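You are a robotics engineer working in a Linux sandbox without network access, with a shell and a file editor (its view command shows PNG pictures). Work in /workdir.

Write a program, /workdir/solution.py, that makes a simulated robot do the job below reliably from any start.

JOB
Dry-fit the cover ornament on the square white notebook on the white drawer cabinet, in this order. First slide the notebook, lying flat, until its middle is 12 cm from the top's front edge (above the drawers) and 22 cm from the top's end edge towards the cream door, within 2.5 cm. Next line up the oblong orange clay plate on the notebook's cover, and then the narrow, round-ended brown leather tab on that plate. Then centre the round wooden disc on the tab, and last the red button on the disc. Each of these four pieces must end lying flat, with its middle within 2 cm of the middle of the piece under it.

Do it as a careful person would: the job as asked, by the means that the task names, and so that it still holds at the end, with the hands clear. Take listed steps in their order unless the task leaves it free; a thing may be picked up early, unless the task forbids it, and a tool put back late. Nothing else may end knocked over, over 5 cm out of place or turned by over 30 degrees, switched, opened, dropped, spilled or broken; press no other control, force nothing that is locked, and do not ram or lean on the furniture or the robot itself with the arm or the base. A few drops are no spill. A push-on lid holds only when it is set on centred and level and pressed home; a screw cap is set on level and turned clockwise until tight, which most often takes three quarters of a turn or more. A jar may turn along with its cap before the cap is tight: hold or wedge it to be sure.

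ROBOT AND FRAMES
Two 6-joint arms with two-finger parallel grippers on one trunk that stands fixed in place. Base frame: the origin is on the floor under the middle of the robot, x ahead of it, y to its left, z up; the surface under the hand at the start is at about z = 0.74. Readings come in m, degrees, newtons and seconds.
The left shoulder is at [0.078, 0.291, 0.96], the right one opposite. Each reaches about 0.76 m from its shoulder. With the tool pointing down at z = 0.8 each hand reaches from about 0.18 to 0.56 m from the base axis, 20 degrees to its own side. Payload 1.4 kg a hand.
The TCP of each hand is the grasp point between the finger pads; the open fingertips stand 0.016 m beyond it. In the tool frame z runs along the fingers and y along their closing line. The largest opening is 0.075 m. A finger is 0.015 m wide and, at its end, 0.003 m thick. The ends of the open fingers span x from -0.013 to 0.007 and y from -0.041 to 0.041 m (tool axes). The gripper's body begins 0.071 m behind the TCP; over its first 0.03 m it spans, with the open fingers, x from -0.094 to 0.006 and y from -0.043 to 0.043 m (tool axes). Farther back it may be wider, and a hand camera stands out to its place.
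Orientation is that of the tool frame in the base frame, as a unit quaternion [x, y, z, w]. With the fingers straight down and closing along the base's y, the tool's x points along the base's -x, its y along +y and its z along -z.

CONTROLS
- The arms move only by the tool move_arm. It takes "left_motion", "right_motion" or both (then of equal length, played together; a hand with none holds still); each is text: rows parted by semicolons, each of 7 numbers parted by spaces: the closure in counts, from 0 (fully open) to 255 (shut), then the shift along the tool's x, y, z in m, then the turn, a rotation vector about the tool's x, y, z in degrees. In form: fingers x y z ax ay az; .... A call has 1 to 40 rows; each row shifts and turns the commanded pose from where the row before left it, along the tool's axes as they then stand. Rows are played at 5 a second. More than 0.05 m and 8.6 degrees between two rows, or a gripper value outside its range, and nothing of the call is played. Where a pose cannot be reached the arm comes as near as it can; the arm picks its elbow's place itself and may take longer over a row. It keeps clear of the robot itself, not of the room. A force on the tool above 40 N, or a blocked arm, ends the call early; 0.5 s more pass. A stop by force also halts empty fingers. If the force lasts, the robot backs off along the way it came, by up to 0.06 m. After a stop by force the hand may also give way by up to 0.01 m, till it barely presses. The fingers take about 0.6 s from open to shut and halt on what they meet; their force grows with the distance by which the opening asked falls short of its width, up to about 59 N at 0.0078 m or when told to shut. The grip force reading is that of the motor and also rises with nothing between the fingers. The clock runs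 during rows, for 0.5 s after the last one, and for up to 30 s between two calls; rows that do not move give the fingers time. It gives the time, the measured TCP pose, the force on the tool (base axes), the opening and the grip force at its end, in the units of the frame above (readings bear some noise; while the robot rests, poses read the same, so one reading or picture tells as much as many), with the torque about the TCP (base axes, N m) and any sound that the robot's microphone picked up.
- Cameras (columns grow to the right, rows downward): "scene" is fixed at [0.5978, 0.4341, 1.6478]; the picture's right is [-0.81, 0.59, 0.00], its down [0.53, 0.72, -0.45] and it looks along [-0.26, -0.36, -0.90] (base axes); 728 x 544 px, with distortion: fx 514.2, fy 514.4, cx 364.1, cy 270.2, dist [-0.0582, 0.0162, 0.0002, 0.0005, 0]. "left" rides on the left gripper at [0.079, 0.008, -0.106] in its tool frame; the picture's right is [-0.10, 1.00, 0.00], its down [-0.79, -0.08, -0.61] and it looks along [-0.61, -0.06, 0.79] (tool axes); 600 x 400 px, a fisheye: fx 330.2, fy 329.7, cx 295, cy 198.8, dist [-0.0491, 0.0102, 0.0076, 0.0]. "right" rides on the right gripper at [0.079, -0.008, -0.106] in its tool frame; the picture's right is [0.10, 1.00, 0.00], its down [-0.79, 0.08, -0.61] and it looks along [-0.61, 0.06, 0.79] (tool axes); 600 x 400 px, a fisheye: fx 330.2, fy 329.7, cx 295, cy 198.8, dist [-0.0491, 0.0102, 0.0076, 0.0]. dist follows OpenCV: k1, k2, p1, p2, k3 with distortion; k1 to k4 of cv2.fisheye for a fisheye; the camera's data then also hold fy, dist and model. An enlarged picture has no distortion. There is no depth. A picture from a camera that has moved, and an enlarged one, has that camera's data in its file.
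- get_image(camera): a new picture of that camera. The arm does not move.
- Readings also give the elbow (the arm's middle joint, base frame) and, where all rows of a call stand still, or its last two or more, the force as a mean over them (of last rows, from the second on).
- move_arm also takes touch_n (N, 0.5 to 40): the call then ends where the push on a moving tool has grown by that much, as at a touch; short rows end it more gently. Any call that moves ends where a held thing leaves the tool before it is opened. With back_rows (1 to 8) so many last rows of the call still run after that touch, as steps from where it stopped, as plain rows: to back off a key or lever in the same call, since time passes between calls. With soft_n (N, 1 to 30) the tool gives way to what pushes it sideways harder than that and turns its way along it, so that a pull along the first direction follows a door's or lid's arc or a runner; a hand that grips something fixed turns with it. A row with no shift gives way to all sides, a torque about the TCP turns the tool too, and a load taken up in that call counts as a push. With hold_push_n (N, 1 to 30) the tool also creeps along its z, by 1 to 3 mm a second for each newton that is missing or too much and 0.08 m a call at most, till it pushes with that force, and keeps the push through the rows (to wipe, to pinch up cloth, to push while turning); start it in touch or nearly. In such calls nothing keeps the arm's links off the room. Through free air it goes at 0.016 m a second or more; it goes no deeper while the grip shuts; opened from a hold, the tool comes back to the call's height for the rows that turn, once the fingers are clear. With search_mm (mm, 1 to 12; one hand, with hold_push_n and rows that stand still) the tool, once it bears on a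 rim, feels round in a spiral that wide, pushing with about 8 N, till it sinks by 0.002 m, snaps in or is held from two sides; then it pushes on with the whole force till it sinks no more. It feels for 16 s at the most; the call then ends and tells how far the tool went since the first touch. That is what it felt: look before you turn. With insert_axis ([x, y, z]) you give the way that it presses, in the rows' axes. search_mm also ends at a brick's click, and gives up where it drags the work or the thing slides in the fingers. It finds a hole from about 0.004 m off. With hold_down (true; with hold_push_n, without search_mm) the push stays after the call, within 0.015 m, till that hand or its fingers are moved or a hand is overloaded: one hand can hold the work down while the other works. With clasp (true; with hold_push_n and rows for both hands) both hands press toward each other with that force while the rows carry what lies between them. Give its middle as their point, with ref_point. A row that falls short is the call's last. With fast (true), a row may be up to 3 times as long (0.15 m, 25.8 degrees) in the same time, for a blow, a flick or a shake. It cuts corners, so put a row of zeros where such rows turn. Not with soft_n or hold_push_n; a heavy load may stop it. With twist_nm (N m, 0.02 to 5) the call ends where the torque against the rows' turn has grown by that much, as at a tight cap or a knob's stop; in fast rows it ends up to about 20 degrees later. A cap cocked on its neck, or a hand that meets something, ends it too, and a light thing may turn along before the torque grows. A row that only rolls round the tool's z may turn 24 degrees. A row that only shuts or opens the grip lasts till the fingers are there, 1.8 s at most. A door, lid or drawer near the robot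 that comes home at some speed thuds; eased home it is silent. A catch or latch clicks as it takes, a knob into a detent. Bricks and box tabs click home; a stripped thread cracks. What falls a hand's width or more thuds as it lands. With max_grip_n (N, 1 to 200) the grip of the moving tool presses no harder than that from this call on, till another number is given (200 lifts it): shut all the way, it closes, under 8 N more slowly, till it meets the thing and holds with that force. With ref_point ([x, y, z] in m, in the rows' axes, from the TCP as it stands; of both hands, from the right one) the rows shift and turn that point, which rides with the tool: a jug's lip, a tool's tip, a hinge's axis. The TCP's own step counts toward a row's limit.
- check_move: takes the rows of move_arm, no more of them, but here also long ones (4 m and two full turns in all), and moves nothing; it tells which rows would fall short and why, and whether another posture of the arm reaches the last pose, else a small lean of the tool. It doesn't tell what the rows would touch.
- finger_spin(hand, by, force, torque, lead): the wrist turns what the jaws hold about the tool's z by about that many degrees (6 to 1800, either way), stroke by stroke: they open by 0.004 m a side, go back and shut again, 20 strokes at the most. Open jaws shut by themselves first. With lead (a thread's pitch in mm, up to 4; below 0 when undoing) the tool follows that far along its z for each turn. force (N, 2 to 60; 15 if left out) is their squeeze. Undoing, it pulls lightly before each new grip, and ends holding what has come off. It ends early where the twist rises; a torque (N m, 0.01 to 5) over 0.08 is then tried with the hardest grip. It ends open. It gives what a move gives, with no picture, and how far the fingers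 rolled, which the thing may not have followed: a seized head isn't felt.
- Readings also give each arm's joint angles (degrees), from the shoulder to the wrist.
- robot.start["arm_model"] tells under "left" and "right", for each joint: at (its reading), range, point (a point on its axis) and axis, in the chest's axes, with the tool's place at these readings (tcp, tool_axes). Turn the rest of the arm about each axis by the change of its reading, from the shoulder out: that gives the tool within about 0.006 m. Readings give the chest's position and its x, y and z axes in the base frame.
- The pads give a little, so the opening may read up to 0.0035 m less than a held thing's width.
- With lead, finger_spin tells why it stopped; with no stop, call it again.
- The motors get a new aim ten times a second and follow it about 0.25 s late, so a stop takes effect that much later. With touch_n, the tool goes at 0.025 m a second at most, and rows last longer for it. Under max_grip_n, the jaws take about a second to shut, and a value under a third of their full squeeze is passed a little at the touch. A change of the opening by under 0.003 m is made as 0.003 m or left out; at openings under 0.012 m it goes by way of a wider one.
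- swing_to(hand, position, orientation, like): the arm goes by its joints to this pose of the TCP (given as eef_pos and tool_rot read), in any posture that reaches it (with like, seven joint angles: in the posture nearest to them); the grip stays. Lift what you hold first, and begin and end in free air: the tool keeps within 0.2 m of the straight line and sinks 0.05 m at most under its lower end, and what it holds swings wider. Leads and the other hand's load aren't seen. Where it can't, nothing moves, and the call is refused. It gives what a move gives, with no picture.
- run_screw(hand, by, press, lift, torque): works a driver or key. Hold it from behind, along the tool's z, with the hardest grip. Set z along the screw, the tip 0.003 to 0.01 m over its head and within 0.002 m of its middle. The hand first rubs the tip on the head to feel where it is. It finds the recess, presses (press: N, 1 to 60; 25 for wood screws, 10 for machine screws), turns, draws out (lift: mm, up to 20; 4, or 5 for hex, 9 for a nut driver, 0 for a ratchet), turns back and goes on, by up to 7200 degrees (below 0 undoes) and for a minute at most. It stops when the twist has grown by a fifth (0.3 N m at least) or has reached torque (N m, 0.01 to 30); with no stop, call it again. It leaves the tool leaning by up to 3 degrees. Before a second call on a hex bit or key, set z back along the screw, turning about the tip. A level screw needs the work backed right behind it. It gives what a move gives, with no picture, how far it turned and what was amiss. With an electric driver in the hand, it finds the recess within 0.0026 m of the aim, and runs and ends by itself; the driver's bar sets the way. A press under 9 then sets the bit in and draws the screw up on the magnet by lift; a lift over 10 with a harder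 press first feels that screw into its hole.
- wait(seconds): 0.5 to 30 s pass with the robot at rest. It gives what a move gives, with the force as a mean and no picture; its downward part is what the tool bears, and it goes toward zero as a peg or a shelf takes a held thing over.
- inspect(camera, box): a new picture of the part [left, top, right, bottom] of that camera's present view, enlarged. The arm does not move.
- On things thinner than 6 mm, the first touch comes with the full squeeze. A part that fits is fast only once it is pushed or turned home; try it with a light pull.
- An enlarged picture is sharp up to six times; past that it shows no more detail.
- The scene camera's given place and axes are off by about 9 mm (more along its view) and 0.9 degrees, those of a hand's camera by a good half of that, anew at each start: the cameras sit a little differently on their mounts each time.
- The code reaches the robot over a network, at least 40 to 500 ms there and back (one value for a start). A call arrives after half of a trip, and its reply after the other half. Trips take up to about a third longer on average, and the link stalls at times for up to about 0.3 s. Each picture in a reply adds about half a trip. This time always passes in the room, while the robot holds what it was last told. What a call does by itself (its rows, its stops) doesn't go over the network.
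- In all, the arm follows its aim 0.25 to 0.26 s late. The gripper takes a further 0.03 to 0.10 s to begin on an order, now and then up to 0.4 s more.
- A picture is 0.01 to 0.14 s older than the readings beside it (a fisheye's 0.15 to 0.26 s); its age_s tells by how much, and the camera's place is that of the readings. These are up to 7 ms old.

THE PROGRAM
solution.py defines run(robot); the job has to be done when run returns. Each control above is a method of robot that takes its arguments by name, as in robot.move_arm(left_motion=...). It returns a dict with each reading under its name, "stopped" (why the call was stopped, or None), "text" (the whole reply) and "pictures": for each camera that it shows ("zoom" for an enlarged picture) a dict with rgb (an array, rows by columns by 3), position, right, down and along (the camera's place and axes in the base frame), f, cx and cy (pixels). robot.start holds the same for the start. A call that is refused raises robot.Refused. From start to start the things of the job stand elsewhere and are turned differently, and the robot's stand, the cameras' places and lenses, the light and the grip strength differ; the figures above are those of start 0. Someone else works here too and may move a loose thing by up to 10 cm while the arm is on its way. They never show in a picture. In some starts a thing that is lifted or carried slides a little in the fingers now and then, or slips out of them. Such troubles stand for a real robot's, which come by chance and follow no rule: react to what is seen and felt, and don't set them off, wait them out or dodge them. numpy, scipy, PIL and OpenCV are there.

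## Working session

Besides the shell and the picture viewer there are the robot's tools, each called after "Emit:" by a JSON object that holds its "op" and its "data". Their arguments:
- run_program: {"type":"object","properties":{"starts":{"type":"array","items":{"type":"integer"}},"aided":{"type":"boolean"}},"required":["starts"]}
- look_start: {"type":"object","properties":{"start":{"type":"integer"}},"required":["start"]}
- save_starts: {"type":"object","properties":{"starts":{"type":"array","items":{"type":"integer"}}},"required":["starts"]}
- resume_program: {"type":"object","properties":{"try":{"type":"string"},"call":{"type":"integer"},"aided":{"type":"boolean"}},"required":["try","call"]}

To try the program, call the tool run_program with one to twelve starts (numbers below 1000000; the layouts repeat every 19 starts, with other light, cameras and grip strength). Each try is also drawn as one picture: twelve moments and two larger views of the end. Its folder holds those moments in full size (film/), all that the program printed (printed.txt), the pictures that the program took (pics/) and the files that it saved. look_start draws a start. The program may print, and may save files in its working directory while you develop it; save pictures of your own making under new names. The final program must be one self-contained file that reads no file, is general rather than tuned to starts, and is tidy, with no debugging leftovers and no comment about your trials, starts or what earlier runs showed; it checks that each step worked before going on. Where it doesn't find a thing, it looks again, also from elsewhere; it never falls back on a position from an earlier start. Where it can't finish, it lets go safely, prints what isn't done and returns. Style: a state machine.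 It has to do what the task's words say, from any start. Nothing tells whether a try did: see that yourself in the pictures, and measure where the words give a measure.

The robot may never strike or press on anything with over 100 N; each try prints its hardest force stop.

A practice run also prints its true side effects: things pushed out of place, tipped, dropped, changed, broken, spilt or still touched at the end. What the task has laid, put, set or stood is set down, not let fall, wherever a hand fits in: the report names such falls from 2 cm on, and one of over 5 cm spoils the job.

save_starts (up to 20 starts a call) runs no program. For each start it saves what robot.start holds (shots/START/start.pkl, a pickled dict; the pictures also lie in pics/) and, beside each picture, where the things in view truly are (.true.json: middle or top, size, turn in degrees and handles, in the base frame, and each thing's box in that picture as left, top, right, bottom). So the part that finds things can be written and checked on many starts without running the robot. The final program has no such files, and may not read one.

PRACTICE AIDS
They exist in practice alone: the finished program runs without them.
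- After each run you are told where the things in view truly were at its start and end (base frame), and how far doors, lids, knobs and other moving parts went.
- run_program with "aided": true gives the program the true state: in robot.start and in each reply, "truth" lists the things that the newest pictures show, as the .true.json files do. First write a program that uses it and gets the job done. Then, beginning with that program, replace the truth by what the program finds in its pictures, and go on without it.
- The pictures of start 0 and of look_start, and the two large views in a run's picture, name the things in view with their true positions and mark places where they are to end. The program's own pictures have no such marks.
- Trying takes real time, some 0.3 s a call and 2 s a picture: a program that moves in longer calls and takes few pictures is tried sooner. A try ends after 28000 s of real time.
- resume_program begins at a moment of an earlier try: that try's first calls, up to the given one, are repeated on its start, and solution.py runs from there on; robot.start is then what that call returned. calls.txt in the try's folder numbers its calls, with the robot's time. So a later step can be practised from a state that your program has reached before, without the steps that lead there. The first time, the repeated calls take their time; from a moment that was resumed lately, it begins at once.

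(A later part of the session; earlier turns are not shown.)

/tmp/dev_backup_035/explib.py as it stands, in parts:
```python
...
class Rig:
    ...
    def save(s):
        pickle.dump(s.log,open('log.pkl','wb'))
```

View /workdir/runs/040_start72/film.png

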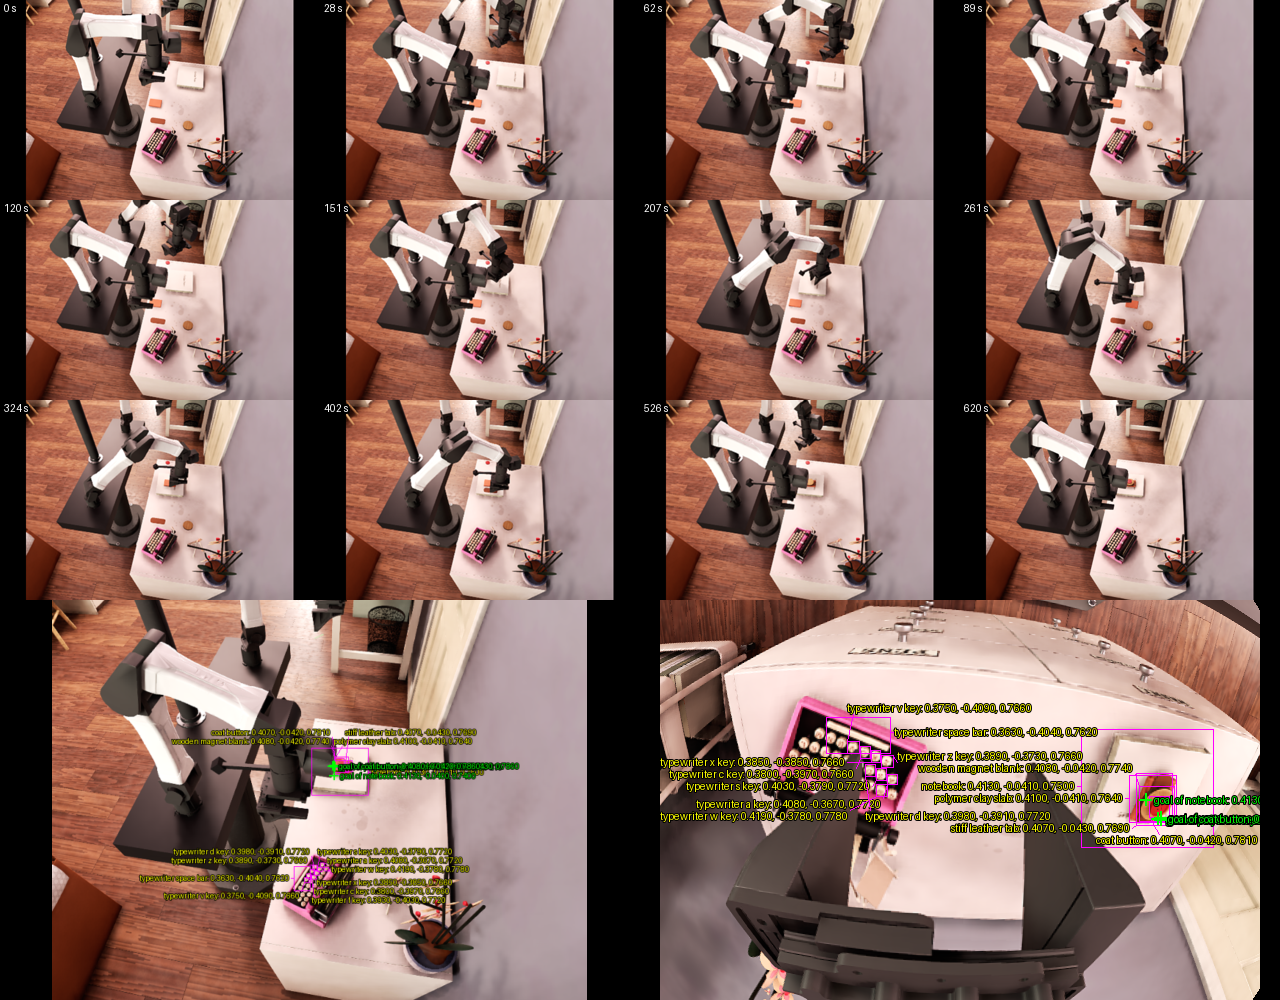

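View /tmp/sC.png

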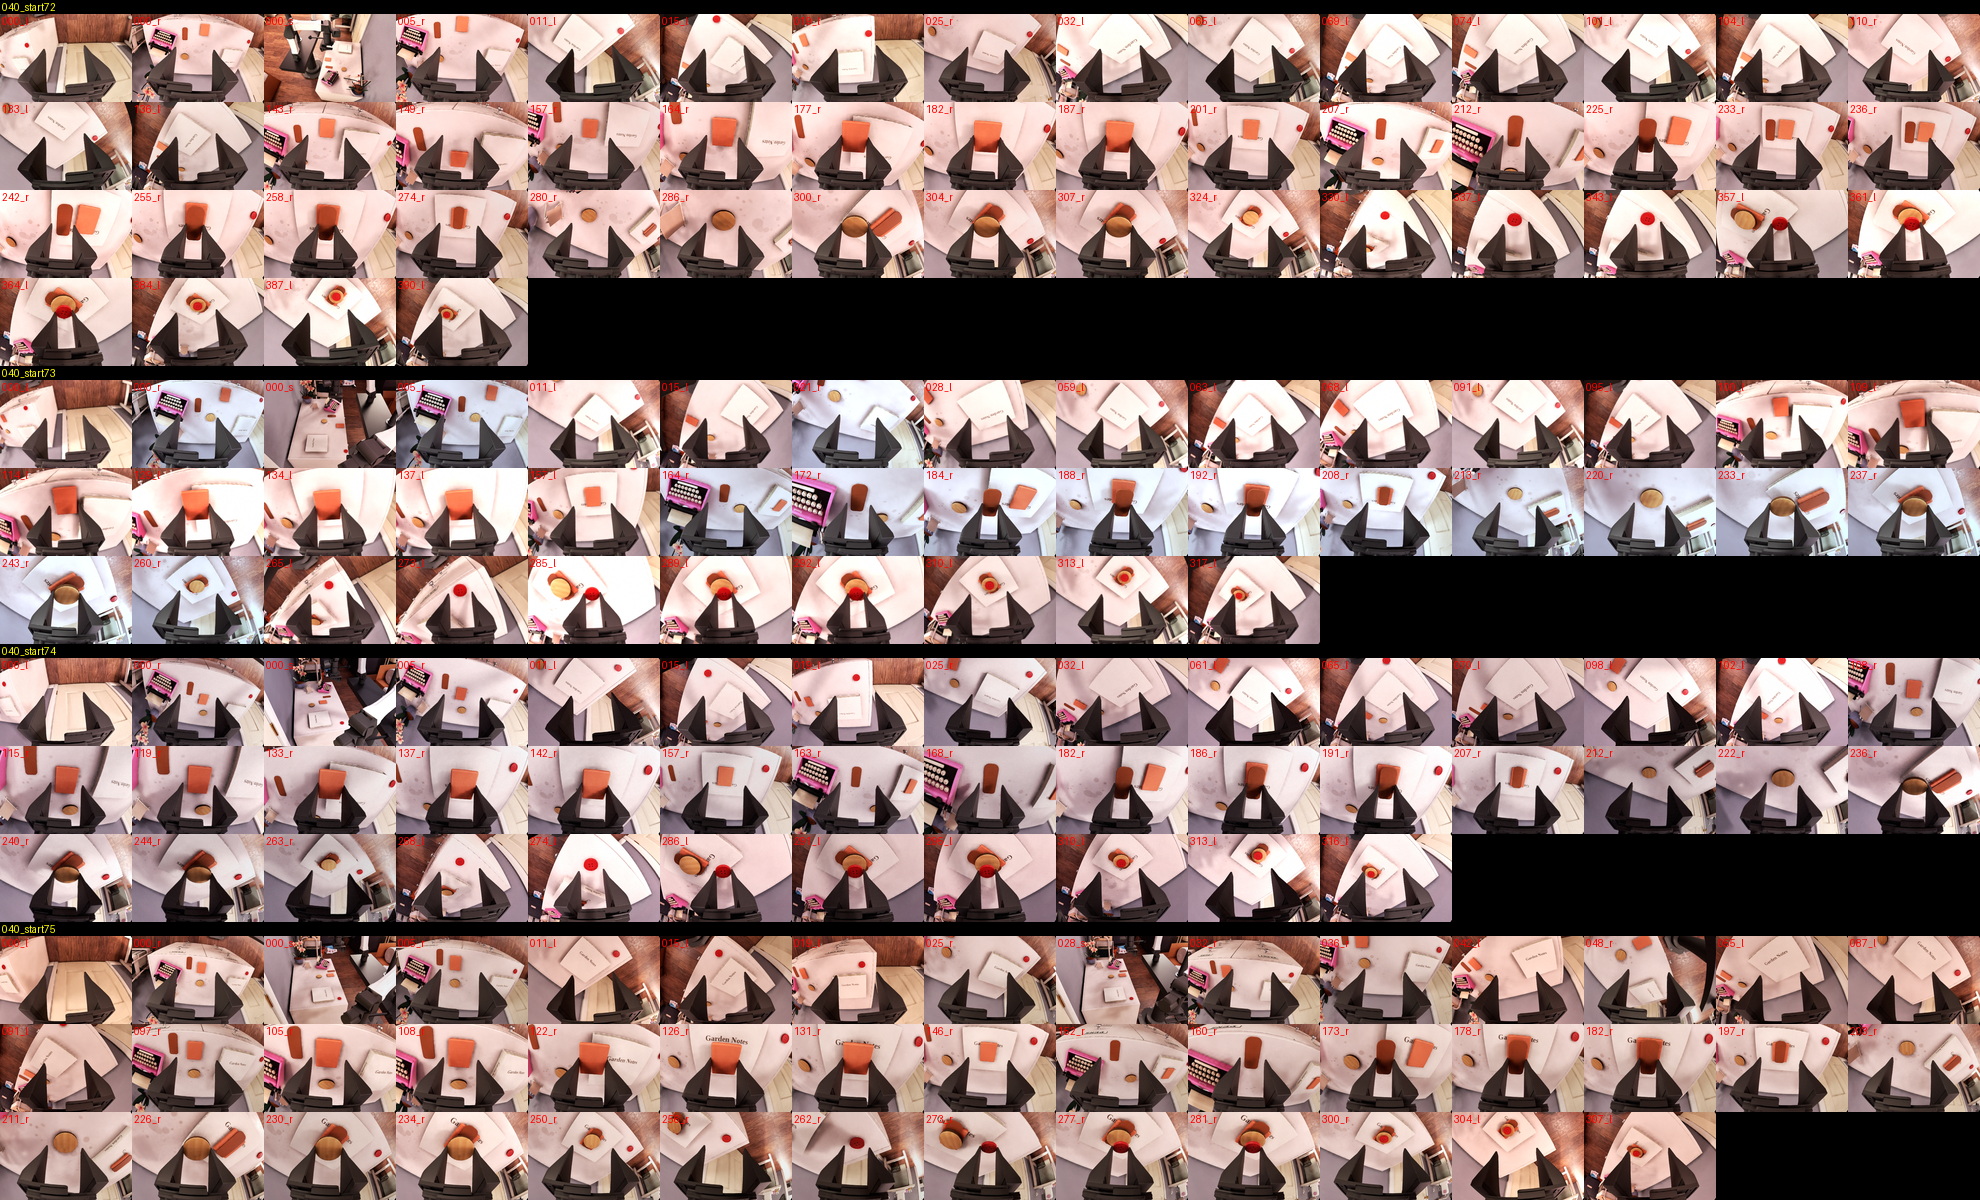

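View /tmp/sA.png

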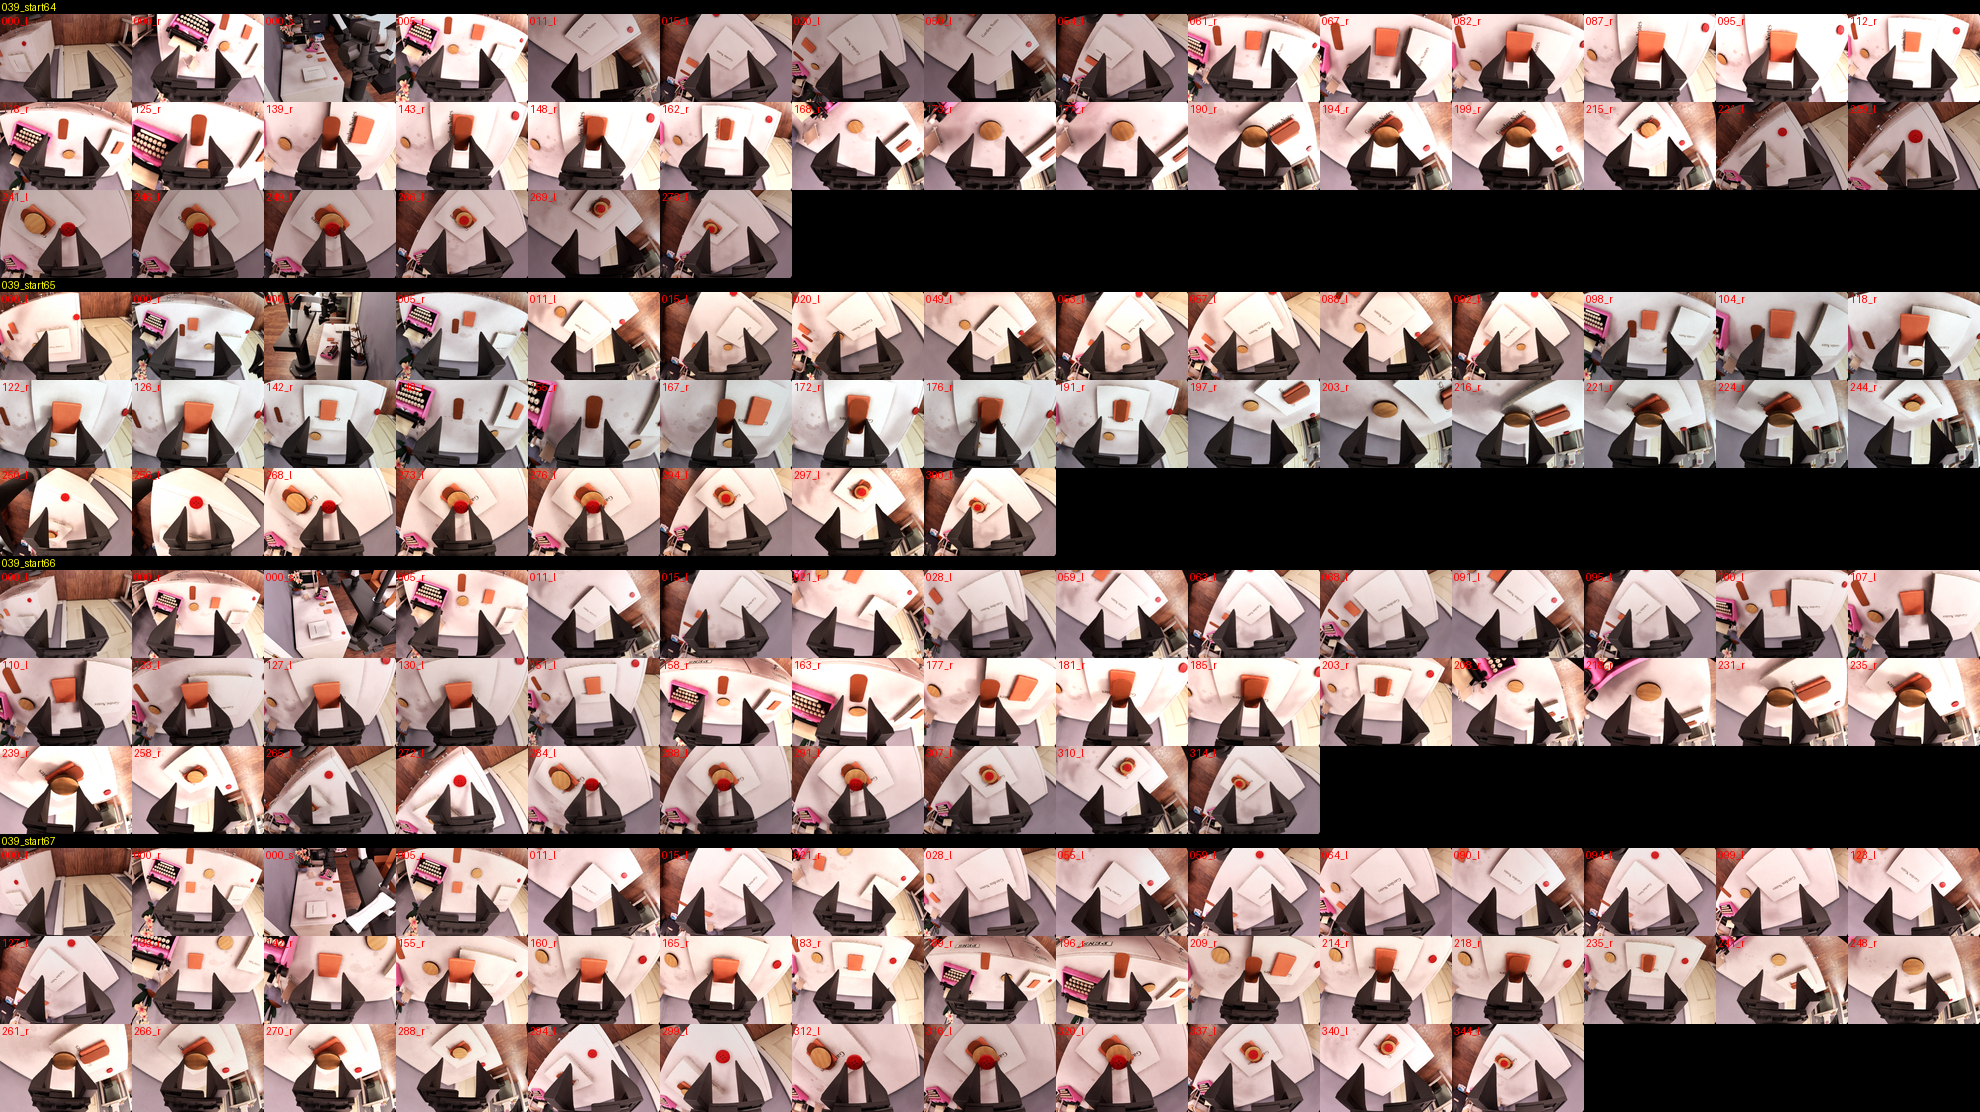

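View /tmp/sB.png

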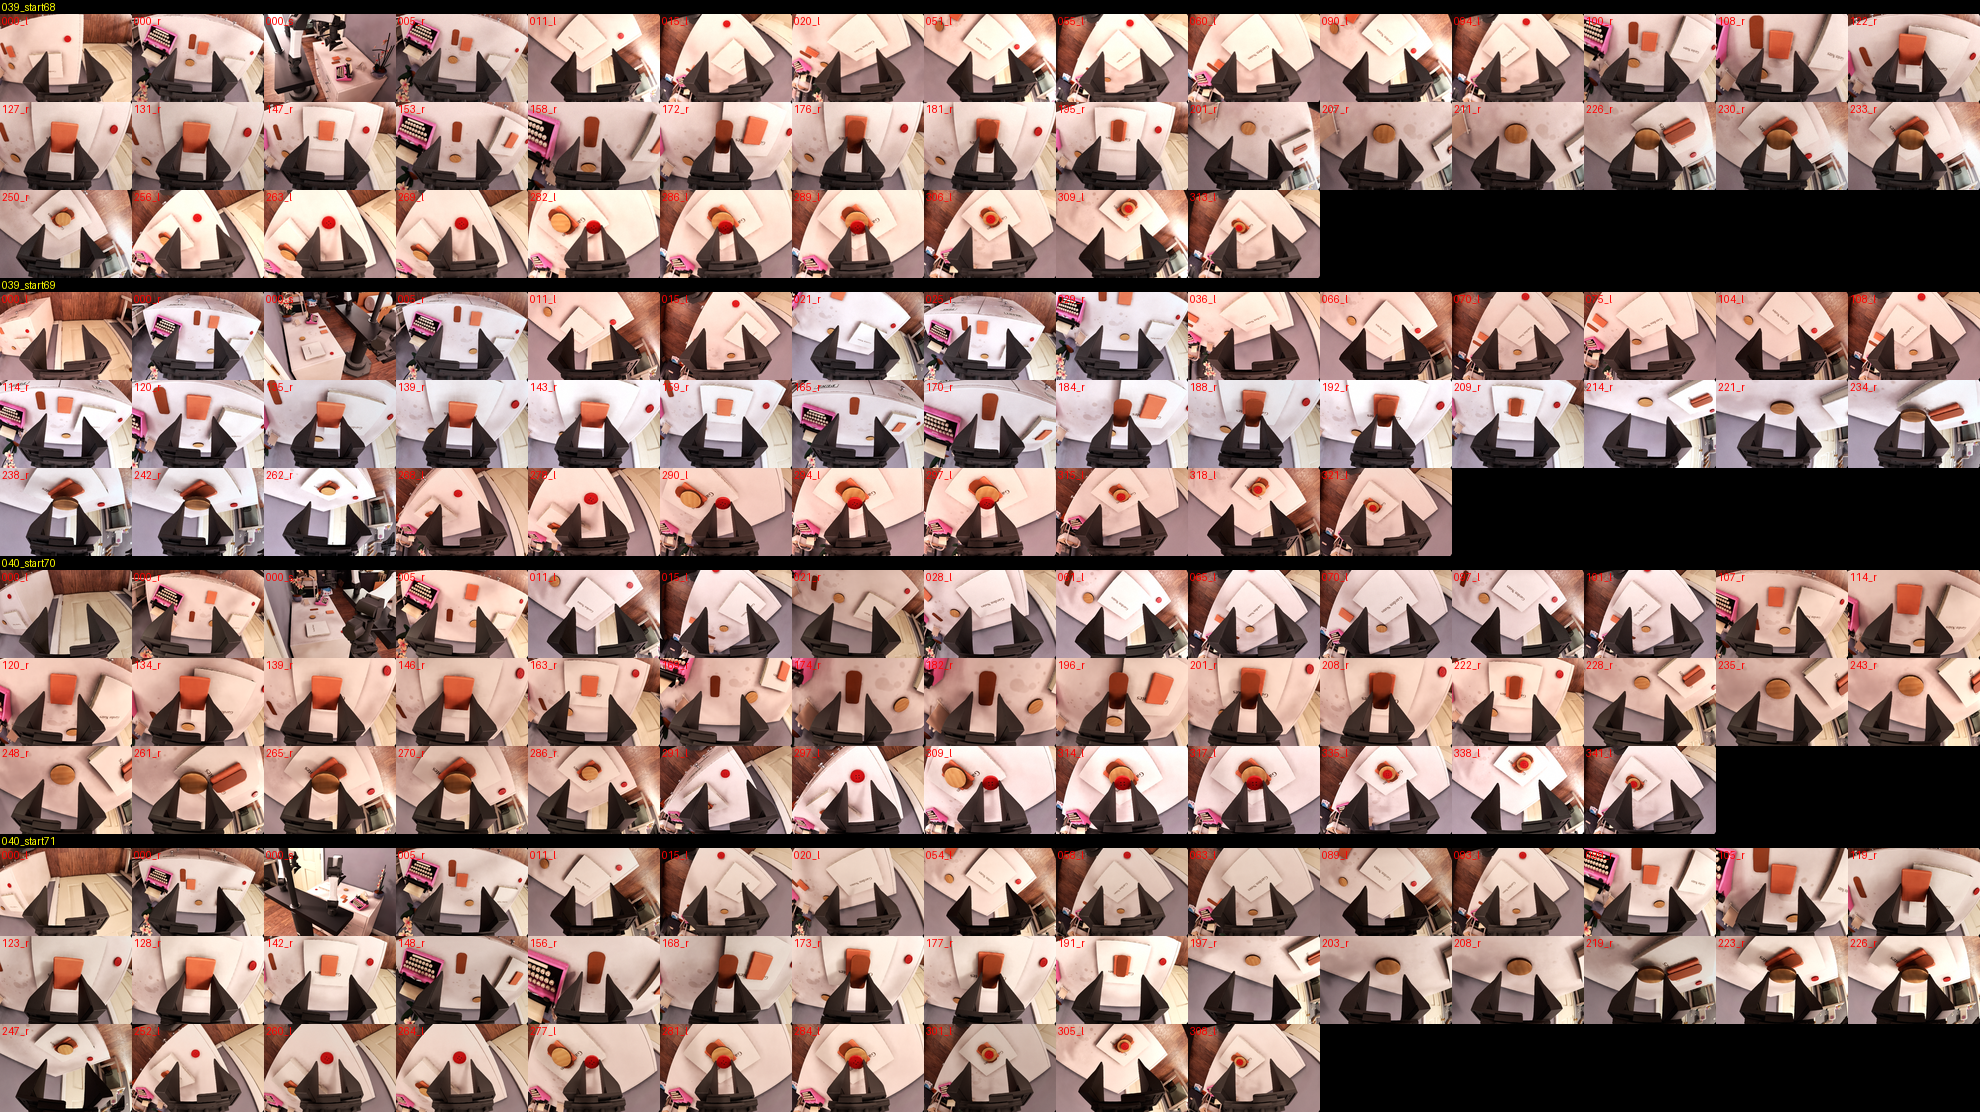

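```bash
cd /workdir/runs/040_start72/pics; python3 - <<'EOF'
from PIL import Image, ImageDraw
import glob
fs=[glob.glob(f'{n}_*.png')[0] for n in ('143','149','157','225','233','274')]
im=Image.new('RGB',(1350,600)); d=ImageDraw.Draw(im)
for i,f in enumerate(fs):
    im.paste(Image.open(f).convert('RGB').resize((450,300)),(i%3*450,i//3*300)); d.text((i%3*450+4,i//3*300+4),f,fill='blue')
im.save('/tmp/s72.png')
EOF
```

```text
(no output)
```

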